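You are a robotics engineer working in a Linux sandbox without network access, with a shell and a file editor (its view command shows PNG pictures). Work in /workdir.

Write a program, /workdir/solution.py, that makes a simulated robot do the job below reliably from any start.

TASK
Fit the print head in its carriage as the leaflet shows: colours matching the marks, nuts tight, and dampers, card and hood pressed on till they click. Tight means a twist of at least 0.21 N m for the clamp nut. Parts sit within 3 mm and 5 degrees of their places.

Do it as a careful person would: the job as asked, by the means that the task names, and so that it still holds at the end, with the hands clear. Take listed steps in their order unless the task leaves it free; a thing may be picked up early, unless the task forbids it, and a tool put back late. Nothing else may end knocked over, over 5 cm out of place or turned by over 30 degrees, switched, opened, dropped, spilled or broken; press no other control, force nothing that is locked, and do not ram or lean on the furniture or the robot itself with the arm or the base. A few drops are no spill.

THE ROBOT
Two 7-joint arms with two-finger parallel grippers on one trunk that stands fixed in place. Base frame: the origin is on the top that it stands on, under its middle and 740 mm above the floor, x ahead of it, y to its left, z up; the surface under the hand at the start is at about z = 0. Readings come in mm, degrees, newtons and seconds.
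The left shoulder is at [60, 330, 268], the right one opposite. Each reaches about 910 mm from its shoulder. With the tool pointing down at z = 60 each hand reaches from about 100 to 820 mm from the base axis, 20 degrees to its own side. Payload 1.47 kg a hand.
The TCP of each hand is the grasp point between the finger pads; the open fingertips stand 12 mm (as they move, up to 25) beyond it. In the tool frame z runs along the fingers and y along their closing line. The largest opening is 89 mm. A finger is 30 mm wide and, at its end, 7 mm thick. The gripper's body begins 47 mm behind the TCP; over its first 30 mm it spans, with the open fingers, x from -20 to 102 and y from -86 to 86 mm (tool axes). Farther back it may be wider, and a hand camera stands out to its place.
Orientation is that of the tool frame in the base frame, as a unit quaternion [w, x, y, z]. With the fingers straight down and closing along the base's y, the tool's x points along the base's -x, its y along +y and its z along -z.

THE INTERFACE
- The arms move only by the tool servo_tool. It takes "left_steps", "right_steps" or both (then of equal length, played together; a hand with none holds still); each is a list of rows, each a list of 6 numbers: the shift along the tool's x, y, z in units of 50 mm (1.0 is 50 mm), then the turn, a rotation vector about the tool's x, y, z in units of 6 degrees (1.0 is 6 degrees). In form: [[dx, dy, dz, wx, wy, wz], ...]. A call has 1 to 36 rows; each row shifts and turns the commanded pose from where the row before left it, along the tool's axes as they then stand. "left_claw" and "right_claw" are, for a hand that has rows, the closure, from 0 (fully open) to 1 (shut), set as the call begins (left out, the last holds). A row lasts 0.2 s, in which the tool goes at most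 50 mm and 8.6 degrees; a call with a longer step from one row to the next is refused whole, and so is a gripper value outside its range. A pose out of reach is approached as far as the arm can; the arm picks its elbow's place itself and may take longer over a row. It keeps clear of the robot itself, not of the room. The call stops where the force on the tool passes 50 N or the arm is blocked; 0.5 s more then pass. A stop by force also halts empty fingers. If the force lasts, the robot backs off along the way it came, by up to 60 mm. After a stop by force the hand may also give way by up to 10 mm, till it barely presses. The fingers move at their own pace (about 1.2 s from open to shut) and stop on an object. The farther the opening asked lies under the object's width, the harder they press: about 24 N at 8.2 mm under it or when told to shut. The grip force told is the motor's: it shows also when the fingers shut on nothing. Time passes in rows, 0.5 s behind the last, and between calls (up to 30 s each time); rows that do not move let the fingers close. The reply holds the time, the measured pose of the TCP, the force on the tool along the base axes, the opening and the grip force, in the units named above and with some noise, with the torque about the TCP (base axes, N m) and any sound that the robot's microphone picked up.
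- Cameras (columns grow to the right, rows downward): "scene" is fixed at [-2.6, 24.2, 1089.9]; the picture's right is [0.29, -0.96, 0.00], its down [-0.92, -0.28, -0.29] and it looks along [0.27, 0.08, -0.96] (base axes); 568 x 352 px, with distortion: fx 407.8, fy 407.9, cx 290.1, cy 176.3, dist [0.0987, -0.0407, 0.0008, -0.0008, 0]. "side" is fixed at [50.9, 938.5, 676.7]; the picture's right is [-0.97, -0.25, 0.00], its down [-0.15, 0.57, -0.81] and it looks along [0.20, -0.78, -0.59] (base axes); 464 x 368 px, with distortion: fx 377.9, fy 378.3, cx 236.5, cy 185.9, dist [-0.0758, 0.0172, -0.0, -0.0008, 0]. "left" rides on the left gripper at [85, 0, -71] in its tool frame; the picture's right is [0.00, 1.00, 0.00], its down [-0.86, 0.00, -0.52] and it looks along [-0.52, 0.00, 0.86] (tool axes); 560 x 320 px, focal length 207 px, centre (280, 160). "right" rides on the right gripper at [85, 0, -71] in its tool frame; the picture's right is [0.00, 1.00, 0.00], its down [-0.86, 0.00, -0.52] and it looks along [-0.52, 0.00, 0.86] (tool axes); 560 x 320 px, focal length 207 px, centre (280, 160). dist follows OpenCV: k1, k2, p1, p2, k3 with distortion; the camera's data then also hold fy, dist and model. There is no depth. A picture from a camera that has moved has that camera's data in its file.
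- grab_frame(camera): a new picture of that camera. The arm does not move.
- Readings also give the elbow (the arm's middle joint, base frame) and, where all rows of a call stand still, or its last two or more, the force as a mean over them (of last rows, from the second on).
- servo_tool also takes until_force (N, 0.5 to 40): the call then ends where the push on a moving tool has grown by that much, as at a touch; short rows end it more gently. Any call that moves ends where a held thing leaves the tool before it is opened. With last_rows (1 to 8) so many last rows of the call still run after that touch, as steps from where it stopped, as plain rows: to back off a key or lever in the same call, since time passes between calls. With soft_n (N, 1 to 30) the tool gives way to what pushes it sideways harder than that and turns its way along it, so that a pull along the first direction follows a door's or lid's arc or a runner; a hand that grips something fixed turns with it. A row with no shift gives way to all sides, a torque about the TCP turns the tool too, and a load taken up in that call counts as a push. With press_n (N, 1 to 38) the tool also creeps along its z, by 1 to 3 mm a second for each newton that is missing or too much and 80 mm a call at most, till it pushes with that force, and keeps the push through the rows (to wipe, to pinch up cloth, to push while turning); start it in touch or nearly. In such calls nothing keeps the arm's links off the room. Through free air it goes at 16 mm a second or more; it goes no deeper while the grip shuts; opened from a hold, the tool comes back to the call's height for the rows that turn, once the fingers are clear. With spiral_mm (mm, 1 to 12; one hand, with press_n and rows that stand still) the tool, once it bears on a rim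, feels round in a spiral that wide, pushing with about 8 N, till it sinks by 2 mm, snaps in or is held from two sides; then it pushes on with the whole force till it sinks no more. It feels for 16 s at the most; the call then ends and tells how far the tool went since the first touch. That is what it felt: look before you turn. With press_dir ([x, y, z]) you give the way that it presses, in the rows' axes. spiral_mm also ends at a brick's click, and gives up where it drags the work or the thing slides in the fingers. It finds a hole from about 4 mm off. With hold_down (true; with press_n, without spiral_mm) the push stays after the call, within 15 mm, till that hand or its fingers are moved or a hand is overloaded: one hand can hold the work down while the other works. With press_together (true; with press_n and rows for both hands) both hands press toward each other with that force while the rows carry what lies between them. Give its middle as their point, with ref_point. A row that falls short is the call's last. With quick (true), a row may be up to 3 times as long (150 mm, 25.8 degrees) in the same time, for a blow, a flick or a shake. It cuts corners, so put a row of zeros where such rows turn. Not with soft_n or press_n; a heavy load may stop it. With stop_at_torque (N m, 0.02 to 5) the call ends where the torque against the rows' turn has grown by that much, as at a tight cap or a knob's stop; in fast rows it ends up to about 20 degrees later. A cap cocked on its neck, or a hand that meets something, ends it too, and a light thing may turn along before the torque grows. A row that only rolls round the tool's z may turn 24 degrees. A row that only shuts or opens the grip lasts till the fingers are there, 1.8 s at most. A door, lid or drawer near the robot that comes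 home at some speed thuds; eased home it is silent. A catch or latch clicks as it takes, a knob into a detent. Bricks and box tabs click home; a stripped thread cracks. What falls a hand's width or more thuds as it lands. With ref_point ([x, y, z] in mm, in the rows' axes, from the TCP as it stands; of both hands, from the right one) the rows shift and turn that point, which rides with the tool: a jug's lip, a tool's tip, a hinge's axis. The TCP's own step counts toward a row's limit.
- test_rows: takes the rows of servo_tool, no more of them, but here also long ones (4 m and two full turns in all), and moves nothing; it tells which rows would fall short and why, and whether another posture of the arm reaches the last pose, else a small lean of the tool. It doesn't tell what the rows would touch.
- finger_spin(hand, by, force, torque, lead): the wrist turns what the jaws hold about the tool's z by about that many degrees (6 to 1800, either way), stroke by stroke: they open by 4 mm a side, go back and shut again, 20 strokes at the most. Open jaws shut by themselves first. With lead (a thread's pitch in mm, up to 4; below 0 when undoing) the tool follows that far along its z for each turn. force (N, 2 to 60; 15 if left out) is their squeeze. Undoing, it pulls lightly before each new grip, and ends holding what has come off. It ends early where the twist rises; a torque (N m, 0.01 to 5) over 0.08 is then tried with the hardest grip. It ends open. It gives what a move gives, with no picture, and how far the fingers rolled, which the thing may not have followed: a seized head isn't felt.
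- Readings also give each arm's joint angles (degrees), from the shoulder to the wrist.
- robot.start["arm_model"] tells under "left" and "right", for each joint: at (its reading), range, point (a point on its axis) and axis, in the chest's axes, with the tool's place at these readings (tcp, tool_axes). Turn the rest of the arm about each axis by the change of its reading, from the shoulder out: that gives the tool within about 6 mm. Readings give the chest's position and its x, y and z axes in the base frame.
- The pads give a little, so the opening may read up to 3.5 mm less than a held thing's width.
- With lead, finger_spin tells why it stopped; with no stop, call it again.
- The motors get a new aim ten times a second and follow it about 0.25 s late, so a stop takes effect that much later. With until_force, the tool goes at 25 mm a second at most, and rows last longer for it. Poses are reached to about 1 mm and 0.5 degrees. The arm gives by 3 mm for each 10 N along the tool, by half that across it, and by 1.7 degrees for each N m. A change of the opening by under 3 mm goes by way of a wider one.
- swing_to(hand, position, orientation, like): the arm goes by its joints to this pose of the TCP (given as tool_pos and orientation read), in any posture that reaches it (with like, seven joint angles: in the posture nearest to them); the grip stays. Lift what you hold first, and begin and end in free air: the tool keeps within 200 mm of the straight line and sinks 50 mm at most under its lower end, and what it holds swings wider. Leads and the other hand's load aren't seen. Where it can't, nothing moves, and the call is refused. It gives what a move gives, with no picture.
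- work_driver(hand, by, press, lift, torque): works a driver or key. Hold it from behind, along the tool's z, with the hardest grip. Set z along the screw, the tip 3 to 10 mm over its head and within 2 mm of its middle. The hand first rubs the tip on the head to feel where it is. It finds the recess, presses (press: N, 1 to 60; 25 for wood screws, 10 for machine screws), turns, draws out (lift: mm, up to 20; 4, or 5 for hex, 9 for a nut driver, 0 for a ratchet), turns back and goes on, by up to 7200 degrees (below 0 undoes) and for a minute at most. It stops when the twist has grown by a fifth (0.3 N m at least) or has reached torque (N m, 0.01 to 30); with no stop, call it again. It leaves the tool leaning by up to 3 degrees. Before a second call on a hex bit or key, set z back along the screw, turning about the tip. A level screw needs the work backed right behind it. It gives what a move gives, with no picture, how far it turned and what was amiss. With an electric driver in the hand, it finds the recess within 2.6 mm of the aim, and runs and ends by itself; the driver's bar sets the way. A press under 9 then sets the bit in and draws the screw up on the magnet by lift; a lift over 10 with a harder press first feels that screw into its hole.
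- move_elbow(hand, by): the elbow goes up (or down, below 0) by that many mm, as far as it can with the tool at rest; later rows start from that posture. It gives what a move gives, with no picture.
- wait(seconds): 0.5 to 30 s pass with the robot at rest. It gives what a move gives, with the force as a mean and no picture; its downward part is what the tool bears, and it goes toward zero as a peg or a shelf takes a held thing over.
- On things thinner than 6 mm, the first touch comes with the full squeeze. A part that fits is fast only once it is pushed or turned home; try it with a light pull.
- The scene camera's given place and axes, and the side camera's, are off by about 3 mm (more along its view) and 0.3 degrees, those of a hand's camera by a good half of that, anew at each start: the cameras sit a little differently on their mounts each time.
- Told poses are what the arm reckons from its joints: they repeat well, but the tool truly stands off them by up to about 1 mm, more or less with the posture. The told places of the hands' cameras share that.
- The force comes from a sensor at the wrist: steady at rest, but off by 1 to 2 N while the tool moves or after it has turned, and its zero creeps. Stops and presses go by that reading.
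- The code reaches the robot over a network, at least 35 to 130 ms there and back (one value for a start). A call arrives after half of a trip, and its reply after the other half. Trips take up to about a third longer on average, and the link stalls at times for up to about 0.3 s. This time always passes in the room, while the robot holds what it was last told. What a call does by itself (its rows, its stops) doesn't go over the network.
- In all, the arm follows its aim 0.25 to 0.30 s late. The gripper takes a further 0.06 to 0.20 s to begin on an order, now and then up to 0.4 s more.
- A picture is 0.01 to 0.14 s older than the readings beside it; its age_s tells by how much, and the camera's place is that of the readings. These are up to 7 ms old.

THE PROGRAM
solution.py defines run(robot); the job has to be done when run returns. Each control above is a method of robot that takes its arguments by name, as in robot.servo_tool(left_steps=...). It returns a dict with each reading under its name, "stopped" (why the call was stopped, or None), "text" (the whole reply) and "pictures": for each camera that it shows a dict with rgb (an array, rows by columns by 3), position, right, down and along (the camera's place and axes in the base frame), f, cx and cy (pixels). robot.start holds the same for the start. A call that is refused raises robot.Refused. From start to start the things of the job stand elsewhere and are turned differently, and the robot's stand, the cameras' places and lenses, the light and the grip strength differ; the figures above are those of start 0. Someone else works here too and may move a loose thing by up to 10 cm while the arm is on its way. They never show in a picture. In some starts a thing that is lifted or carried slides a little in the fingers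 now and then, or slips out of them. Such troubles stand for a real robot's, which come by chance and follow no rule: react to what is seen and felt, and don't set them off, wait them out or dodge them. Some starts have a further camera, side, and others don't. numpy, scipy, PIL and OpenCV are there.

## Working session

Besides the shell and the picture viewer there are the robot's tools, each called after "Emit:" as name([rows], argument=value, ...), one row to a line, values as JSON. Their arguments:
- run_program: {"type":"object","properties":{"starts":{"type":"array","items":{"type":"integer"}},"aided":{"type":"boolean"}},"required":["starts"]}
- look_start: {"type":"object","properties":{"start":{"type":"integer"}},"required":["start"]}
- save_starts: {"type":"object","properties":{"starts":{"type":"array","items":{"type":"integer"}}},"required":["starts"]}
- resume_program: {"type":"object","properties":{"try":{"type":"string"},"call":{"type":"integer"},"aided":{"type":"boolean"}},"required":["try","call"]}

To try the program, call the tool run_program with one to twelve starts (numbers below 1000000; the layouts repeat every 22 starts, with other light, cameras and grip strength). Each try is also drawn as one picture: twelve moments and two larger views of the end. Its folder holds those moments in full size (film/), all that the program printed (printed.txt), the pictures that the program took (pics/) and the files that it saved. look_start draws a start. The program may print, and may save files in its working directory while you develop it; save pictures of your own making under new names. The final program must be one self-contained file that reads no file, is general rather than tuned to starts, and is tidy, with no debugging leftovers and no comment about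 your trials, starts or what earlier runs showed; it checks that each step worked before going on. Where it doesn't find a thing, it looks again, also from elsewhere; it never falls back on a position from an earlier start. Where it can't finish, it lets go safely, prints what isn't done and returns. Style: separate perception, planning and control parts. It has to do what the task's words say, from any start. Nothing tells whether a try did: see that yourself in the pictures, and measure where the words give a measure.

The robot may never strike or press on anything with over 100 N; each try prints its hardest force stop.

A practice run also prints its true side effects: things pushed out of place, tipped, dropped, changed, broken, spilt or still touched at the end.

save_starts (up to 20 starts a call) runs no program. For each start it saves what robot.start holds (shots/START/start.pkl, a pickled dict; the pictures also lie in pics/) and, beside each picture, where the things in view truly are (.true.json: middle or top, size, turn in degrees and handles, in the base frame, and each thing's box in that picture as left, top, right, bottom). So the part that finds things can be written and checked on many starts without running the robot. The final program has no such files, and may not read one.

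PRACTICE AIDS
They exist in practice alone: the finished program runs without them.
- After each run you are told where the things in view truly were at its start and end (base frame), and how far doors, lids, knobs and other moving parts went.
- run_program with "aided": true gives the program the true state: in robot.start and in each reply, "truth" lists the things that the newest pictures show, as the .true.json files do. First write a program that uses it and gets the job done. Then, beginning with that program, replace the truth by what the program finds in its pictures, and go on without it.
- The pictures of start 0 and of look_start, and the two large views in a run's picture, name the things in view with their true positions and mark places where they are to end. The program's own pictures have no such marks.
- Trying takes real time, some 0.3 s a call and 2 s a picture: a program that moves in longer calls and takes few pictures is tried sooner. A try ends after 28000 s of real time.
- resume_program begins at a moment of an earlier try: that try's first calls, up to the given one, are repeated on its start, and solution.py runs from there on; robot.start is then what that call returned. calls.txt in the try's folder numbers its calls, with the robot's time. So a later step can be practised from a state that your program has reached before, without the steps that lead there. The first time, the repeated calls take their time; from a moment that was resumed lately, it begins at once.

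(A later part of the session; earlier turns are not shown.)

```bash
cd /workdir && wc -l solution.py && md5sum solution.py && grep -n "trace\|open(\|truth" solution.py | head; python -c "import ast;ast.parse(open('solution.py').read())"; head -40 solution.py
```

```text
2305 solution.py
807d5a39a09e8e332c140bfe8b872bee  solution.py
"""Fits a print head in its carriage: head, clamp frame, nuts, dampers, driver card, hood.

Things are found by fitting simple painted shapes to the pictures. For each part in turn, an arm, a grasp and a free
way are planned; the part is lowered onto its seat by touch, and screwed tight or pressed till it clicks. A part that
has been moved, has slipped or lies badly is looked for again and, if need be, stood up in the open first.

The file has five parts: geometry, shapes of the things and of the robot, perception, planning and control;
the job itself comes last. Lengths are in mm, angles in degrees, forces in N, poses are 4 x 4 matrices.
"""
import contextlib
import functools
import heapq
import itertools
import math
from collections import Counter, namedtuple

import cv2
import numpy as np
from scipy.ndimage import distance_transform_edt
from scipy.spatial.transform import Rotation

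# ======================================================================================
# Geometry
# ======================================================================================

X, Y, Z = np.eye(3)


def unit(v):
    return v / np.linalg.norm(v, axis=-1, keepdims=True)


def norm(v):
    return float(np.linalg.norm(v))


def shift(x=0.0, y=0.0, z=0.0):
    pose = np.eye(4)
    pose[:3, 3] = x, y, z
    return pose
```

Emit:
run_program(starts=[20076,21199,23422,24545,25668,26791,27914,29037,30160,31283,32408,33537])

```text
start 20076: the program ran to its end; ended at 872 s after 381 calls; force stops 0; side effects: none; picture: runs/024_start20076/film.png
truly, at the start (base frame, mm): print head middle [115.0, 169.0, 17.0], turned 95.0 degrees; clamp frame middle [280.0, 484.0, 7.0], turned -113.0 degrees; clamp nut middle [461.0, -201.0, 10.0], turned -32.0 degrees; clamp nut middle [418.0, 92.0, 10.0], turned -2.0 degrees; black damper middle [296.0, -296.0, 20.0], turned 13.0 degrees; cyan damper middle [219.0, 298.0, 20.0], turned 141.0 degrees; magenta damper middle [112.0, -156.0, 20.0], turned 104.0 degrees; yellow damper middle [453.0, 45.0, 20.0], turned 161.0 degrees; white damper middle [180.0, 102.0, 20.0], turned -157.0 degrees; driver card middle [246.0, -114.0, 23.0], turned 95.0 degrees; damper hood middle [398.0, 486.0, 19.0], turned -94.0 degrees; peg board middle [315.0, -105.0, 8.0], turned -90.0 degrees; print head leaflet middle [586.0, 150.0, 133.0], turned -90.0 degrees
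truly, at the end (base frame, mm): print head middle [290.0, 170.0, 33.0], turned -90.0 degrees; clamp frame middle [290.0, 171.0, 47.0], turned 90.0 degrees; clamp nut middle [290.0, 85.0, 58.0], turned -44.0 degrees; clamp nut middle [290.0, 255.0, 58.0], turned 40.0 degrees; black damper middle [290.0, 214.0, 60.0], turned 90.0 degrees; cyan damper middle [290.0, 192.0, 60.0], turned 90.0 degrees; magenta damper middle [290.0, 170.0, 60.0], turned -90.0 degrees; yellow damper middle [290.0, 148.0, 60.0], turned -90.0 degrees; white damper middle [290.0, 126.0, 60.0], turned -90.0 degrees; driver card middle [348.0, 170.0, 40.0], turned 90.0 degrees; damper hood middle [290.0, 171.0, 67.0], turned -90.0 degrees
All parts are fitted.

start 21199: the program ran to its end; ended at 1061 s after 488 calls; force stops 0; side effects: none; picture: runs/024_start21199/film.png
truly, at the start (base frame, mm): print head middle [239.0, 389.0, 17.0], turned -78.0 degrees; clamp frame middle [604.0, 436.0, 7.0], turned 50.0 degrees; clamp nut middle [493.0, 183.0, 10.0], turned 107.0 degrees; clamp nut middle [176.0, 284.0, 10.0], turned -112.0 degrees; black damper middle [315.0, -4.0, 20.0], turned 153.0 degrees; cyan damper middle [313.0, 290.0, 9.0], turned 135.0 degrees; magenta damper middle [130.0, 194.0, 20.0], turned 126.0 degrees; yellow damper middle [273.0, 52.0, 10.0], turned 45.0 degrees; white damper middle [282.0, -69.0, 20.0], turned -131.0 degrees; driver card middle [41.0, 119.0, 23.0], turned 27.0 degrees; damper hood middle [422.0, 510.0, 19.0], turned -137.0 degrees; print head leaflet middle [544.0, -9.0, 133.0], turned -138.0 degrees; peg board middle [148.0, -14.0, 8.0], turned -135.0 degrees
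truly, at the end (base frame, mm): print head middle [325.0, 198.0, 33.0], turned -135.0 degrees; clamp frame middle [325.0, 198.0, 47.0], turned 45.0 degrees; clamp nut middle [385.0, 258.0, 58.0], turned 59.0 degrees; clamp nut middle [265.0, 138.0, 58.0], turned -95.0 degrees; black damper middle [356.0, 229.0, 60.0], turned -135.0 degrees; cyan damper middle [340.0, 213.0, 60.0], turned -135.0 degrees; magenta damper middle [325.0, 198.0, 60.0], turned -135.0 degrees; yellow damper middle [309.0, 182.0, 60.0], turned 45.0 degrees; white damper middle [294.0, 167.0, 60.0], turned -135.0 degrees; driver card middle [366.0, 157.0, 39.0], turned 45.0 degrees; damper hood middle [325.0, 198.0, 67.0], turned -135.0 degrees; print head leaflet middle [544.0, -9.0, 133.0], turned -138.0 degrees; peg board middle [148.0, -14.0, 8.0], turned -135.0 degrees
Trying again: the head has left the fingers.
All parts are fitted.

start 23422: the program ran to its end; ended at 1225 s after 541 calls; force stops 0; side effects: none; picture: runs/024_start23422/film.png
truly, at the start (base frame, mm): print head middle [469.0, 483.0, 17.0], turned 70.0 degrees; clamp frame middle [312.0, 428.0, 7.0], turned -64.0 degrees; clamp nut middle [183.0, -92.0, 10.0], turned -1.0 degrees; clamp nut middle [112.0, 240.0, 10.0], turned -117.0 degrees; black damper middle [315.0, 11.0, 20.0], turned -80.0 degrees; cyan damper middle [170.0, 145.0, 20.0], turned -178.0 degrees; magenta damper middle [105.0, 103.0, 20.0], turned 145.0 degrees; yellow damper middle [115.0, 45.0, 20.0], turned -48.0 degrees; white damper middle [184.0, 251.0, 20.0], turned 40.0 degrees; driver card middle [247.0, 257.0, 23.0], turned -166.0 degrees; damper hood middle [637.0, 280.0, 19.0], turned 128.0 degrees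; print head leaflet middle [497.0, -66.0, 133.0], turned -139.0 degrees
truly, at the end (base frame, mm): print head middle [325.0, 198.0, 33.0], turned -135.0 degrees; clamp frame middle [326.0, 198.0, 47.0], turned -135.0 degrees; clamp nut middle [265.0, 138.0, 58.0], turned 17.0 degrees; clamp nut middle [385.0, 258.0, 58.0], turned -122.0 degrees; black damper middle [356.0, 229.0, 60.0], turned -135.0 degrees; cyan damper middle [341.0, 214.0, 60.0], turned -135.0 degrees; magenta damper middle [325.0, 198.0, 60.0], turned -135.0 degrees; yellow damper middle [310.0, 182.0, 60.0], turned 46.0 degrees; white damper middle [294.0, 167.0, 60.0], turned 45.0 degrees; driver card middle [366.0, 157.0, 40.0], turned -135.0 degrees; damper hood middle [326.0, 198.0, 67.0], turned 45.0 degrees; print head leaflet middle [497.0, -66.0, 133.0], turned -139.0 degrees; peg board middle [148.0, -14.0, 8.0], turned -135.0 degrees
Trying again: there is no free way.
Trying again: the white is out of reach that way.
Trying again: the white is out of reach that way.
All parts are fitted.

start 24545: the program ran to its end; ended at 1143 s after 497 calls; force stops 0; side effects: none; picture: runs/024_start24545/film.png
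truly, at the start (base frame, mm): print head middle [335.0, 423.0, 17.0], turned -108.0 degrees; clamp frame middle [484.0, 374.0, 7.0], turned -115.0 degrees; clamp nut middle [469.0, 108.0, 10.0], turned 150.0 degrees; clamp nut middle [176.0, 327.0, 10.0], turned -106.0 degrees; black damper middle [393.0, 59.0, 20.0], turned -116.0 degrees; cyan damper middle [292.0, -39.0, 20.0], turned 173.0 degrees; magenta damper middle [180.0, 113.0, 20.0], turned -18.0 degrees; yellow damper middle [242.0, 255.0, 20.0], turned -118.0 degrees; white damper middle [15.0, -117.0, 20.0], turned -151.0 degrees; driver card middle [48.0, -193.0, 23.0], turned -168.0 degrees; damper hood middle [689.0, 193.0, 19.0], turned -155.0 degrees; print head leaflet middle [510.0, -60.0, 133.0], turned -137.0 degrees; peg board middle [148.0, -14.0, 8.0], turned -135.0 degrees
truly, at the end (base frame, mm): print head middle [326.0, 198.0, 33.0], turned -135.0 degrees; clamp frame middle [325.0, 198.0, 47.0], turned -135.0 degrees; clamp nut middle [265.0, 138.0, 58.0], turned 51.0 degrees; clamp nut middle [385.0, 258.0, 58.0], turned 51.0 degrees; black damper middle [357.0, 229.0, 60.0], turned -135.0 degrees; cyan damper middle [341.0, 214.0, 60.0], turned -135.0 degrees; magenta damper middle [326.0, 198.0, 60.0], turned 45.0 degrees; yellow damper middle [310.0, 182.0, 60.0], turned -134.0 degrees; white damper middle [295.0, 167.0, 60.0], turned -135.0 degrees; driver card middle [366.0, 157.0, 40.0], turned -135.0 degrees; damper hood middle [325.0, 198.0, 67.0], turned -135.0 degrees; print head leaflet middle [510.0, -60.0, 133.0], turned -137.0 degrees; peg board middle [148.0, -14.0, 8.0], turned -135.0 degrees
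Trying again: the nut 1 is crooked in the fingers.
All parts are fitted.

start 25668: the program ran to its end; ended at 988 s after 452 calls; force stops 0; side effects: none; picture: runs/024_start25668/film.png
truly, at the start (base frame, mm): print head middle [233.0, 499.0, 17.0], turned 10.0 degrees; clamp frame middle [392.0, 467.0, 7.0], turned -120.0 degrees; clamp nut middle [236.0, -6.0, 10.0], turned -4.0 degrees; clamp nut middle [148.0, 141.0, 10.0], turned 166.0 degrees; black damper middle [315.0, 89.0, 24.0], turned -162.0 degrees; cyan damper middle [166.0, 90.0, 20.0], turned 95.0 degrees; magenta damper middle [459.0, 50.0, 20.0], turned 97.0 degrees; yellow damper middle [275.0, 200.0, 23.0], turned 80.0 degrees; white damper middle [467.0, 140.0, 20.0], turned 69.0 degrees; driver card middle [460.0, -85.0, 23.0], turned -179.0 degrees; damper hood middle [599.0, 421.0, 19.0], turned 94.0 degrees; peg board middle [365.0, -55.0, 8.0], turned -90.0 degrees; print head leaflet middle [622.0, 86.0, 133.0], turned -94.0 degrees
truly, at the end (base frame, mm): print head middle [340.0, 220.0, 33.0], turned -90.0 degrees; clamp frame middle [339.0, 220.0, 47.0], turned -90.0 degrees; clamp nut middle [340.0, 135.0, 58.0], turned -15.0 degrees; clamp nut middle [340.0, 305.0, 58.0], turned 70.0 degrees; black damper middle [340.0, 264.0, 60.0], turned -90.0 degrees; cyan damper middle [340.0, 242.0, 60.0], turned 90.0 degrees; magenta damper middle [340.0, 220.0, 60.0], turned 90.0 degrees; yellow damper middle [340.0, 198.0, 60.0], turned 91.0 degrees; white damper middle [340.0, 176.0, 60.0], turned 90.0 degrees; driver card middle [398.0, 220.0, 40.0], turned 90.0 degrees; damper hood middle [339.0, 220.0, 67.0], turned 90.0 degrees; peg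 board middle [365.0, -55.0, 8.0], turned -90.0 degrees
Trying again: the frame has left the fingers.
Trying again: the frame has left the fingers.
All parts are fitted.

start 26791: the simulator could not run this start; take another

start 27914: the program ran to its end; ended at 934 s after 397 calls; force stops 0; side effects: none; picture: runs/024_start27914/film.png
truly, at the start (base frame, mm): print head middle [269.0, 456.0, 17.0], turned 22.0 degrees; clamp frame middle [423.0, 201.0, 7.0], turned -108.0 degrees; clamp nut middle [279.0, 364.0, 10.0], turned -9.0 degrees; clamp nut middle [405.0, 15.0, 10.0], turned -142.0 degrees; black damper middle [493.0, -139.0, 20.0], turned -170.0 degrees; cyan damper middle [196.0, 257.0, 20.0], turned -114.0 degrees; magenta damper middle [462.0, -292.0, 20.0], turned -142.0 degrees; yellow damper middle [357.0, -302.0, 20.0], turned 3.0 degrees; white damper middle [176.0, 82.0, 20.0], turned 58.0 degrees; driver card middle [211.0, -288.0, 23.0], turned -78.0 degrees; damper hood middle [475.0, 437.0, 19.0], turned 171.0 degrees; peg board middle [315.0, -105.0, 8.0], turned -90.0 degrees; print head leaflet middle [606.0, 115.0, 133.0], turned -91.0 degrees
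truly, at the end (base frame, mm): print head middle [290.0, 170.0, 33.0], turned -90.0 degrees; clamp frame middle [291.0, 169.0, 47.0], turned -90.0 degrees; clamp nut middle [290.0, 255.0, 58.0], turned -40.0 degrees; clamp nut middle [290.0, 85.0, 58.0], turned 160.0 degrees; black damper middle [290.0, 214.0, 60.0], turned -90.0 degrees; cyan damper middle [290.0, 192.0, 60.0], turned -89.0 degrees; magenta damper middle [290.0, 170.0, 60.0], turned -90.0 degrees; yellow damper middle [290.0, 148.0, 60.0], turned 90.0 degrees; white damper middle [290.0, 126.0, 60.0], turned 90.0 degrees; driver card middle [348.0, 170.0, 40.0], turned -90.0 degrees; damper hood middle [291.0, 169.0, 67.0], turned 90.0 degrees; peg board middle [315.0, -105.0, 8.0], turned -90.0 degrees
Trying again: the fingers met something on the way to the head.
All parts are fitted.

start 29037: the program ran to its end; ended at 945 s after 399 calls; force stops 0; side effects: none; picture: runs/024_start29037/film.png
truly, at the start (base frame, mm): print head middle [294.0, 433.0, 17.0], turned -73.0 degrees; clamp frame middle [578.0, 390.0, 7.0], turned 18.0 degrees; clamp nut middle [106.0, 220.0, 10.0], turned -20.0 degrees; clamp nut middle [227.0, 306.0, 10.0], turned 5.0 degrees; black damper middle [270.0, -59.0, 20.0], turned 12.0 degrees; cyan damper middle [303.0, 19.0, 20.0], turned -53.0 degrees; magenta damper middle [147.0, -95.0, 20.0], turned -70.0 degrees; yellow damper middle [409.0, 97.0, 20.0], turned -61.0 degrees; white damper middle [181.0, 161.0, 20.0], turned -41.0 degrees; driver card middle [193.0, -125.0, 23.0], turned 39.0 degrees; damper hood middle [679.0, 170.0, 19.0], turned -8.0 degrees; print head leaflet middle [469.0, -65.0, 133.0], turned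 -135.0 degrees; peg board middle [148.0, -14.0, 8.0], turned -135.0 degrees
truly, at the end (base frame, mm): print head middle [325.0, 198.0, 33.0], turned -135.0 degrees; clamp frame middle [326.0, 198.0, 47.0], turned 45.0 degrees; clamp nut middle [385.0, 258.0, 58.0], turned -19.0 degrees; clamp nut middle [265.0, 138.0, 58.0], turned 1.0 degrees; black damper middle [356.0, 229.0, 60.0], turned 45.0 degrees; cyan damper middle [340.0, 214.0, 60.0], turned -135.0 degrees; magenta damper middle [325.0, 198.0, 60.0], turned 45.0 degrees; yellow damper middle [309.0, 182.0, 60.0], turned -134.0 degrees; white damper middle [294.0, 167.0, 60.0], turned -135.0 degrees; driver card middle [366.0, 157.0, 40.0], turned 45.0 degrees; damper hood middle [326.0, 198.0, 67.0], turned 45.0 degrees; print head leaflet middle [469.0, -65.0, 133.0], turned -135.0 degrees; peg board middle [148.0, -14.0, 8.0], turned -135.0 degrees
All parts are fitted.

start 30160: the program ran to its end; ended at 884 s after 378 calls; force stops 0; side effects: none; picture: runs/024_start30160/film.png
truly, at the start (base frame, mm): print head middle [98.0, -199.0, 17.0], turned 106.0 degrees; clamp frame middle [191.0, 168.0, 7.0], turned 116.0 degrees; clamp nut middle [351.0, -300.0, 10.0], turned -21.0 degrees; clamp nut middle [587.0, -504.0, 10.0], turned 117.0 degrees; black damper middle [529.0, -123.0, 20.0], turned 153.0 degrees; cyan damper middle [271.0, -222.0, 20.0], turned -18.0 degrees; magenta damper middle [459.0, -100.0, 20.0], turned 92.0 degrees; yellow damper middle [765.0, -304.0, 20.0], turned -70.0 degrees; white damper middle [585.0, -222.0, 20.0], turned 166.0 degrees; driver card middle [299.0, -400.0, 23.0], turned -50.0 degrees; damper hood middle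 [169.0, -69.0, 19.0], turned 7.0 degrees; print head leaflet middle [592.0, 57.0, 133.0], turned -44.0 degrees; peg board middle [580.0, -346.0, 8.0], turned -45.0 degrees
truly, at the end (base frame, mm): print head middle [368.0, -170.0, 33.0], turned -45.0 degrees; clamp frame middle [368.0, -169.0, 47.0], turned 135.0 degrees; clamp nut middle [308.0, -109.0, 58.0], turned 8.0 degrees; clamp nut middle [428.0, -230.0, 58.0], turned 118.0 degrees; black damper middle [337.0, -139.0, 60.0], turned -45.0 degrees; cyan damper middle [352.0, -154.0, 60.0], turned -45.0 degrees; magenta damper middle [368.0, -170.0, 60.0], turned 135.0 degrees; yellow damper middle [384.0, -185.0, 60.0], turned -45.0 degrees; white damper middle [399.0, -201.0, 60.0], turned 135.0 degrees; driver card middle [409.0, -128.0, 39.0], turned -45.0 degrees; damper hood middle [368.0, -169.0, 67.0], turned -45.0 degrees
All parts are fitted.

start 31283: the program ran to its end; ended at 882 s after 371 calls; force stops 0; side effects: none; picture: runs/024_start31283/film.png
truly, at the start (base frame, mm): print head middle [180.0, -84.0, 17.0], turned 107.0 degrees; clamp frame middle [138.0, 136.0, 7.0], turned 1.0 degrees; clamp nut middle [553.0, -164.0, 10.0], turned -125.0 degrees; clamp nut middle [434.0, -426.0, 10.0], turned 108.0 degrees; black damper middle [273.0, -333.0, 20.0], turned -7.0 degrees; cyan damper middle [631.0, -284.0, 20.0], turned 168.0 degrees; magenta damper middle [649.0, -320.0, 20.0], turned 143.0 degrees; yellow damper middle [486.0, -114.0, 20.0], turned -130.0 degrees; white damper middle [609.0, -482.0, 20.0], turned 8.0 degrees; driver card middle [510.0, -371.0, 23.0], turned 132.0 degrees; damper hood middle [247.0, -254.0, 19.0], turned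 33.0 degrees; print head leaflet middle [649.0, -61.0, 133.0], turned -42.0 degrees; peg board middle [580.0, -346.0, 8.0], turned -45.0 degrees
truly, at the end (base frame, mm): print head middle [367.0, -170.0, 33.0], turned -45.0 degrees; clamp frame middle [368.0, -170.0, 47.0], turned -45.0 degrees; clamp nut middle [308.0, -110.0, 58.0], turned -89.0 degrees; clamp nut middle [428.0, -230.0, 58.0], turned 146.0 degrees; black damper middle [336.0, -139.0, 60.0], turned -45.0 degrees; cyan damper middle [351.0, -154.0, 60.0], turned -45.0 degrees; magenta damper middle [367.0, -170.0, 60.0], turned 135.0 degrees; yellow damper middle [383.0, -185.0, 60.0], turned -45.0 degrees; white damper middle [398.0, -201.0, 60.0], turned 135.0 degrees; driver card middle [409.0, -128.0, 40.0], turned 135.0 degrees; damper hood middle [368.0, -170.0, 67.0], turned -45.0 degrees
All parts are fitted.

start 32408: the program ran to its end; ended at 1051 s after 487 calls; force stops 0; side effects: none; picture: runs/024_start32408/film.png
truly, at the start (base frame, mm): print head middle [132.0, -135.0, 17.0], turned 57.0 degrees; clamp frame middle [181.0, 143.0, 7.0], turned -112.0 degrees; clamp nut middle [763.0, -354.0, 10.0], turned 156.0 degrees; clamp nut middle [323.0, -286.0, 10.0], turned -114.0 degrees; black damper middle [515.0, -286.0, 20.0], turned 136.0 degrees; cyan damper middle [471.0, -111.0, 20.0], turned 38.0 degrees; magenta damper middle [540.0, -310.0, 7.0], turned 46.0 degrees; yellow damper middle [563.0, -295.0, 20.0], turned 46.0 degrees; white damper middle [576.0, -387.0, 15.0], turned 117.0 degrees; driver card middle [549.0, -171.0, 23.0], turned 38.0 degrees; damper hood middle [350.0, 93.0, 19.0], turned -143.0 degrees; print head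 leaflet middle [658.0, -22.0, 133.0], turned -44.0 degrees; peg board middle [530.0, -429.0, 8.0], turned -63.0 degrees
truly, at the end (base frame, mm): print head middle [368.0, -170.0, 33.0], turned -45.0 degrees; clamp frame middle [368.0, -170.0, 47.0], turned -45.0 degrees; clamp nut middle [428.0, -230.0, 58.0], turned 95.0 degrees; clamp nut middle [308.0, -109.0, 58.0], turned -96.0 degrees; black damper middle [337.0, -138.0, 60.0], turned 135.0 degrees; cyan damper middle [353.0, -154.0, 60.0], turned 135.0 degrees; magenta damper middle [368.0, -170.0, 60.0], turned -45.0 degrees; yellow damper middle [384.0, -185.0, 60.0], turned 135.0 degrees; white damper middle [400.0, -201.0, 60.0], turned -45.0 degrees; driver card middle [409.0, -128.0, 39.0], turned -45.0 degrees; damper hood middle [368.0, -170.0, 67.0], turned 135.0 degrees
Trying again: the white has left the fingers.
All parts are fitted.

start 33537: the program ran to its end; ended at 981 s after 407 calls; force stops 0; side effects: none; picture: runs/024_start33537/film.png
truly, at the start (base frame, mm): print head middle [156.0, 207.0, 17.0], turned 114.0 degrees; clamp frame middle [269.0, 473.0, 7.0], turned -17.0 degrees; clamp nut middle [443.0, 6.0, 10.0], turned 33.0 degrees; clamp nut middle [250.0, 184.0, 10.0], turned 99.0 degrees; black damper middle [241.0, 92.0, 20.0], turned -57.0 degrees; cyan damper middle [450.0, 313.0, 20.0], turned -160.0 degrees; magenta damper middle [445.0, -107.0, 20.0], turned 69.0 degrees; yellow damper middle [182.0, 25.0, 20.0], turned 55.0 degrees; white damper middle [491.0, 242.0, 20.0], turned 105.0 degrees; driver card middle [505.0, -171.0, 23.0], turned 68.0 degrees; damper hood middle [512.0, 459.0, 19.0], turned -23.0 degrees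; print head leaflet middle [638.0, 70.0, 133.0], turned -89.0 degrees; peg board middle [365.0, -55.0, 8.0], turned -90.0 degrees
truly, at the end (base frame, mm): print head middle [340.0, 220.0, 33.0], turned -90.0 degrees; clamp frame middle [340.0, 219.0, 47.0], turned -90.0 degrees; clamp nut middle [340.0, 135.0, 58.0], turned -10.0 degrees; clamp nut middle [340.0, 305.0, 58.0], turned 123.0 degrees; black damper middle [340.0, 264.0, 60.0], turned -90.0 degrees; cyan damper middle [340.0, 242.0, 60.0], turned -90.0 degrees; magenta damper middle [340.0, 220.0, 60.0], turned 90.0 degrees; yellow damper middle [340.0, 198.0, 60.0], turned -90.0 degrees; white damper middle [340.0, 176.0, 60.0], turned 90.0 degrees; driver card middle [398.0, 220.0, 39.0], turned 90.0 degrees; damper hood middle [340.0, 219.0, 67.0], turned -90.0 degrees; peg board middle [365.0, -55.0, 8.0], turned -90.0 degrees
Trying again: the fingers missed the frame.
All parts are fitted.
```

View /workdir/runs/024_start32408/film.png

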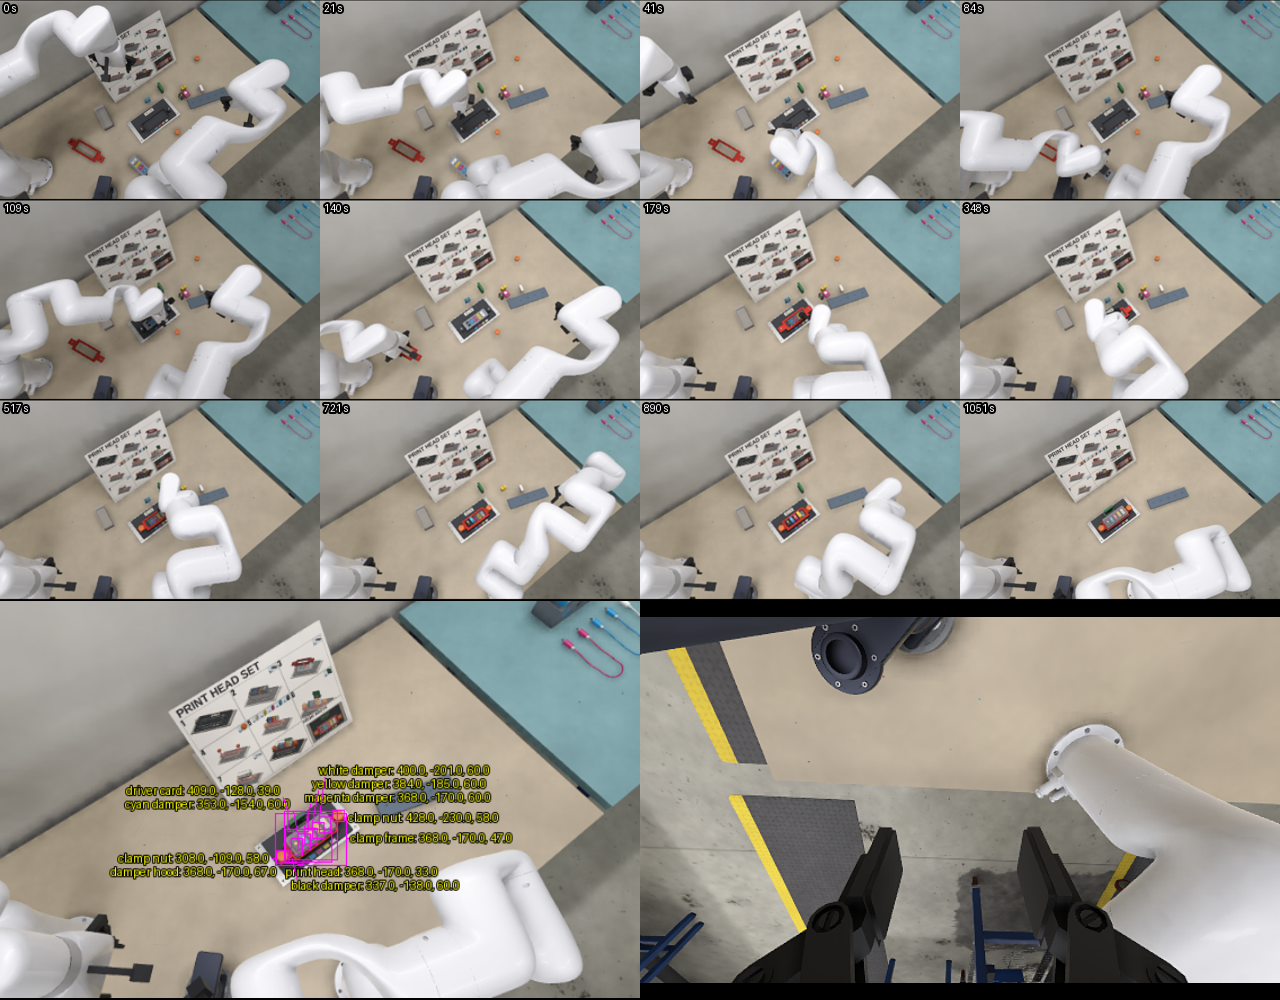

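```bash
cd /workdir && ls runs/024_start32408 && head -c 1500 runs/024_start32408/calls.txt && echo && grep -n -i "spin\|torque" runs/024_start32408/calls.txt | head -20 | cut -c1-400; cat runs/024_start32408/printed.txt | head -20; grep -n "TIGHT\|def tighten\|def .*click\|def .*nut\|def .*screw" solution.py
```

```text
calls.txt
film
film.png
pics
printed.txt
solution.py
1 0.1 s grab_frame
2 1.2 s wait
3 1.2 s grab_frame
4 2.3 s wait
5 2.4 s grab_frame
6 2.5 s grab_frame
7 8.8 s swing_to
8 10.3 s swing_to
9 11.4 s wait
10 11.4 s grab_frame
11 14.0 s swing_to
12 15.1 s wait
13 15.1 s grab_frame
14 17.6 s swing_to
15 18.7 s wait
16 18.7 s grab_frame
17 21.4 s swing_to
18 22.4 s wait
19 22.5 s grab_frame
20 27.7 s swing_to
21 27.8 s grab_frame
22 30.4 s swing_to
23 31.5 s wait
24 31.5 s grab_frame
25 34.8 s swing_to
26 35.8 s wait
27 35.9 s grab_frame
28 38.4 s swing_to
29 39.4 s wait
30 39.5 s grab_frame
31 41.0 s swing_to
32 42.1 s wait
33 42.1 s grab_frame
34 48.2 s swing_to
35 49.3 s swing_to
36 49.4 s grab_frame
37 64.3 s swing_to
38 66.2 s swing_to
39 67.3 s swing_to
40 68.4 s wait
41 68.5 s grab_frame
42 70.9 s swing_to
43 72.0 s wait
44 72.1 s grab_frame
45 78.2 s swing_to
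46 79.4 s servo_tool
47 81.1 s swing_to
48 82.8 s swing_to
49 83.9 s wait
50 83.9 s grab_frame
51 84.1 s test_rows
52 87.3 s servo_tool
53 89.4 s servo_tool
54 90.5 s wait
55 90.6 s grab_frame
56 93.8 s servo_tool
57 97.0 s swing_to
58 98.1 s wait
59 98.2 s grab_frame
60 101.7 s servo_tool
61 102.8 s wait
62 102.8 s grab_frame
63 105.2 s servo_tool
64 107.8 s servo_tool
65 109.0 s servo_tool
66 112.2 s servo_tool
67 113.2 s wait
68 113.3 s grab_frame
69 115.7 s swing_to
70 118.2 s swing_to
71 119.8 s servo_tool
72 120.8 s wait
73 120.9 s grab_frame
74 123.4 s swing_to
75 124.4 s wait
76 124.5 s grab_frame
77 127.3 s servo_tool
78 128.9 s swing_to
79 129.9 s wait
80 130
125:125 259.7 s finger_spin
126:126 323.1 s finger_spin
127:127 348.1 s finger_spin
158:158 454.6 s finger_spin
159:159 516.9 s finger_spin
160:160 552.4 s finger_spin
Trying again: the white has left the fingers.
All parts are fitted.
2029:    def clicked(self):
2145:    def tighten(self):
2152:    def click_home(self):
```

```bash
cd /workdir && sed -n 2020,2305p solution.py
```

```text
    @property
    def height(self):
        """How far the held part is above its seat."""
        return self.scene.misfit(self.name, self.body.pose)[1]

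    def holding(self):
        return abs(self.arm.opening - self.plan.grasp.width) < 4

    def clicked(self):
        return self.arm.rig.clicks > self.clicks_before

    def move(self, tool, force=TOUCH, step=5.0):
        """Glides with the part in hand, and gives the reply."""
        reply = self.arm.glide(tool, force, step)
        if not self.holding():
            raise Mishap(f"the {self.name} has left the fingers")
        return reply

    def take(self):
        arm, pick = self.arm, self.plan.pick
        self.pilot.take_turn(arm, self.plan.parking)
        arm.open_to(pick.opening)
        self.pilot.travel(arm, pick.posture)
        body = self.eyes.follow(self.name, self.eyes.view(arm.name))
        try:
            if body is None:
                raise Mishap(f"the {self.name} is not where it was")
            self.close_on(shift(*place_of(body.pose) - place_of(self.origin)) @ pick.tool)
        except Mishap:
            self.pilot.planner.failures.append((arm, pick.above))
            arm.open_to(pick.opening)
            arm.glide(pick.above, BUMP)
            raise
        self.scene.drops.pop(self.name, None)
        held = inverse(arm.tool) @ body.pose
        middle = apply(held, self.shape.middle)
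        self.held = shift(y=-middle[1]) @ about(middle, turn_onto(held[:3, :3] @ self.plan.grasp.pose[:3, 1], Y)) @ held
        view = self.eyes.view(arm.name)
        self.held = inverse(arm.tool) @ self.eyes.just_gripped(self.name, view, self.body, arm.tool).pose

    def close_on(self, tool):
        if not self.arm.reaches(tool):
            raise Mishap(f"the {self.name} is out of reach that way")
        self.arm.glide(tool)
        if norm(place_of(self.arm.tool) - place_of(tool)) > 3:
            raise Mishap(f"the fingers met something on the way to the {self.name}")
        self.arm.open_to(0)
        if not self.holding():
            raise Mishap(f"the fingers missed the {self.name}")

    def bring(self, visit, lift=LIFT):
        if self.move(shift(z=lift) @ self.arm.aim, BUMP)["stopped"]:
            raise Mishap(f"the {self.name} does not come free")
        self.pilot.travel(self.arm, visit.posture, self.name, Body(self.shape, self.held))

    def look(self):
        """A view from the hand; takes note if the part has slid in the fingers."""
        view = self.eyes.view(self.arm.name)
        if not self.holding():
            raise Mishap(f"the {self.name} has left the fingers")
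        body = self.eyes.slid(self.name, view, self.body, self.arm.tool)
        if body:
            self.held = inverse(self.arm.tool) @ body.pose
        return view

    def let_go(self, opening):
        self.scene.things[self.name], self.held = self.body, None
        self.arm.open_to(opening)
        self.arm.glide(self.arm.aim @ shift(z=-60), BUMP)

    def set_down(self, target, visit):
        self.look()
        tool = target @ inverse(self.held)
        if not self.move(shift(z=12) @ tool)["stopped"]:
            self.move(shift(z=-8) @ tool, step=2)
        self.let_go(visit.opening)

    def put_back(self):
        """Gets rid of a held part: where it came from, or else on whatever is under it."""
        if self.held is None:
            return
        try:
            if self.holding():
                self.bring(self.plan.pick, np.clip(place_of(self.plan.put.above - self.arm.tool)[2], 1, LIFT))
                self.set_down(self.origin, self.plan.pick)
        except Mishap:
            if self.holding():
                self.arm.glide(shift(z=-lowest_of(self.body) - 5) @ self.arm.aim)
                self.let_go(self.plan.put.opening)
        if self.held is not None:
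            self.scene.drops[self.name] = middle_of(self.body)
            self.scene.lose(self.name, middle_of(self.body))
            self.arm.glide(shift(z=40) @ self.arm.aim, BUMP)

    def line_up(self, height):
        """Looks at part and carriage, goes to this height over the seat, and gives the tool's pose for the seat."""
        view = self.look()
        error = self.held @ self.plan.grasp.pose
        would_wobble = kind_of(self.name) == "nut" and max(norm(self.held[:2, 3]), tilt_of(error)) > 2.5
        if norm(turn_of(error)) > 6 or would_wobble:
            raise Mishap(f"the {self.name} is crooked in the fingers")
        carriage = self.eyes.carriage_in(view, self.name, self.body)
        seated = carriage @ inverse(self.scene.carriage) @ self.plan.target @ inverse(self.held)
        if self.move(shift(z=height) @ seated)["stopped"]:
            raise Mishap(f"something is in the way of the {self.name}")
        return seated

    def insert(self):
        """Lowers the part onto its seat; where it lands on a rim or pin, feels for the way in."""
        _, entry, catch = SEATS[self.name]
        self.line_up(entry + 10)
        for _ in range(3):
            seated = self.line_up(entry + 4)
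            self.move(shift(z=-6) @ seated, step=2)
            if catch < self.height < entry + 3:
                self.arm.feel_round(4)
                self.move(shift(z=-self.height - 6) @ self.arm.aim, step=2)
            if self.name == "hood" and self.arm.rig.pops > self.pops_before:
                raise Mishap("a catch has let go under the hood")
            if self.height < catch:
                return
            self.move(shift(z=entry + 10 - self.height) @ self.arm.aim, BUMP)
        raise Mishap(f"the {self.name} does not go in")

    def tighten(self):
        """Screws the nut down till the wrist feels the full twist; tells whether that was at the thread's end."""
        for _ in range(5):
            if "rose to the torque" in self.arm.spin(by=1800, force=20, torque=NUT_TORQUE, lead=THREAD_PITCH)["text"]:
                return self.height < 4
        return False

    def click_home(self):
        """Presses ever harder till the part has clicked; if no click is heard, tries it with a light pull."""
        for force in CLICK_FORCES:
            if not self.clicked():
                self.move(shift(z=-self.height - GIVE * force) @ self.arm.aim, force, 1.5)
        return self.clicked() or bool(self.move(shift(z=5) @ self.arm.aim, 2.5, 0.5)["stopped"])

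    def finish(self):
        """Makes the part fast in its seat, lets go, and sees that it is there."""
        kind, scene = kind_of(self.name), self.scene
        only_laid_in = kind in ("head", "frame")
        fast = only_laid_in or (self.tighten() if kind == "nut" else self.click_home())
        self.let_go(self.plan.put.opening)
        if not fast:
            raise Mishap(f"the {self.name} is not fast")
        scene.things[self.name] = Body(self.shape, self.plan.target)
        seen = self.eyes.follow(self.name, self.eyes.view(self.arm.name))
        if only_laid_in and (seen is None or scene.misfit(self.name, seen.pose)[0] > 3):
            raise Mishap(f"the {self.name} is not seen in its seat")
        scene.things[self.name] = seen if only_laid_in else scene.things[self.name]
        scene.fitted.add(self.name)


# ======================================================================================
# The job
# ======================================================================================

ATTEMPTS = 16  # For each part; one that begins with a search counts for three.


class Job:
    """Finds the things and has them fitted one after the other."""

    def __init__(self, robot):
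        self.rig, self.scene = Rig(robot), Scene()
        self.eyes, self.planner = Eyes(self.rig, self.scene), Planner(self.scene, self.rig.arms)
        self.pilot = Pilot(self.rig, self.planner)
        self.unsure = set()  # Fitted parts whose catch may have let go.

    def look(self, place, distance, count, arms=None, radius=25):
        """Views of a place from so many sides, by the first arm that can take them."""
        views, carriage = [], self.scene.things.get("carriage")
        places = [place, middle_of(carriage)] if carriage else [place]
        for arm in arms or self.pilot.arms_for(place):
            with contextlib.suppress(Mishap):
                self.pilot.make_way(self.planner.other(arm), places)
            self.pilot.busy = arm
            for posture in self.planner.looks(arm, place, distance, count - len(views), radius):
                with contextlib.suppress(Mishap):
                    self.pilot.travel(arm, posture)
                    if arm.opening < WIDEST - 5:
                        arm.open_to(WIDEST)
                    views.append(self.eyes.view(arm.name))
            if len(views) == count:
                break
        return views

    def find_workplace(self):
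        """Looks for the carriage as the arms stand, then from high up ahead; gives the views that show it."""
        for side in (None, 1, -1, 0):
            views = [] if side is None else self.look(330 * X + 300 * side * Y, 480, 2, radius=60)
            views += self.eyes.overview()
            if self.eyes.find_workplace(views):
                return views
        raise Mishap("the carriage is not to be seen")

    def survey(self):
        """Finds the workplace, calibrates the cameras on the carriage, and finds the parts."""
        views = self.find_workplace()
        middle = middle_of(self.scene.things["carriage"])
        for arm in self.pilot.arms_for(middle)[::-1]:
            close = self.look(middle, 250, 4, [arm], 60)
            if close:
                self.eyes.calibrate(close)
            self.pilot.make_way(arm, [middle])
            views += close + [self.eyes.view("scene")]
        for camera in self.eyes.fixed_cameras:
            self.eyes.calibrate([view for view in views if view.camera == camera])
        self.eyes.find_surroundings(views)
        self.eyes.find_missing(views)
        self.scene.note_footing([arm.linkage.foot for arm in self.rig.arms])

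    def search(self, name):
        """Looks for a thing that is not known: round its last place, then all over the bench."""
        last = self.scene.last_places.get(name, place_of(self.scene.carriage)) * (1, 1, 0)
        grid = self.scene.grid(self.scene.bench, 230, 260).reshape(-1, 3)
        for place in [last, *sorted(grid, key=lambda place: norm(place - last))]:
            views = self.look(place, 300, 3 if place is last else 2, radius=60)
            self.eyes.find_missing(views + [self.eyes.view("scene")])
            if name in self.scene.things:
                return
        self.eyes.phantoms.clear()
        raise Mishap(f"the {name} is not to be found")

    def locate(self, name):
        """Takes a close look at a thing, wherever it now is."""
        for _ in range(5):
            if name not in self.scene.things:
                self.search(name)
            place = middle_of(self.scene.things[name])
            if self.eyes.review(name, self.look(place, 200, 4 if name in self.scene.troublesome else 2)):
                return
            self.eyes.phantoms.append((kind_of(name), place))
        raise Mishap(f"the {name} is not where it seemed")

    def advance(self, name):
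        """Brings a part one move nearer to being fitted."""
        self.locate(name)
        plan = self.planner.next_move(name, self.pilot.busy)
        if plan is None:
            raise Mishap(f"there is no way to take the {name}")
        Carry(plan, self.pilot, self.eyes).run()

    def secure(self, name):
        """Presses a fitted part home once more; if it isn't felt in its seat, it has to be fitted anew."""
        if not press_on(name, self.pilot):
            self.scene.fitted.remove(name)
        self.unsure.remove(name)

    def undone(self):
        return [name for name in SEATS if name not in self.scene.fitted or name in self.unsure]

    def assemble(self):
        """Works on the first part that isn't done, till none is left."""
        attempts = Counter()
        while self.undone():
            name, pops = self.undone()[0], self.rig.pops
            step = self.secure if name in self.unsure else self.advance
            attempts[name, step] += 1 if name in self.scene.things else 3
            if attempts[name, step] > ATTEMPTS:
                raise Mishap(f"the {name} could not be fitted")
            try:
                step(name)
            except Mishap as mishap:
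                print(f"Trying again: {mishap}.")
                self.scene.troublesome.add(name)
            if self.rig.pops > pops:
                self.unsure |= self.scene.open_catches()

    def withdraw(self):
        if self.pilot.busy and "carriage" in self.scene.things:
            with contextlib.suppress(Mishap):
                self.pilot.make_way(self.pilot.busy, [place_of(self.scene.carriage)])


def run(robot):
    job = Job(robot)
    try:
        job.survey()
        job.assemble()
        print("All parts are fitted.")
    except Mishap as mishap:
        print(f"Stopped: {mishap}. Not done: {', '.join(job.undone())}.")
    job.withdraw()
```

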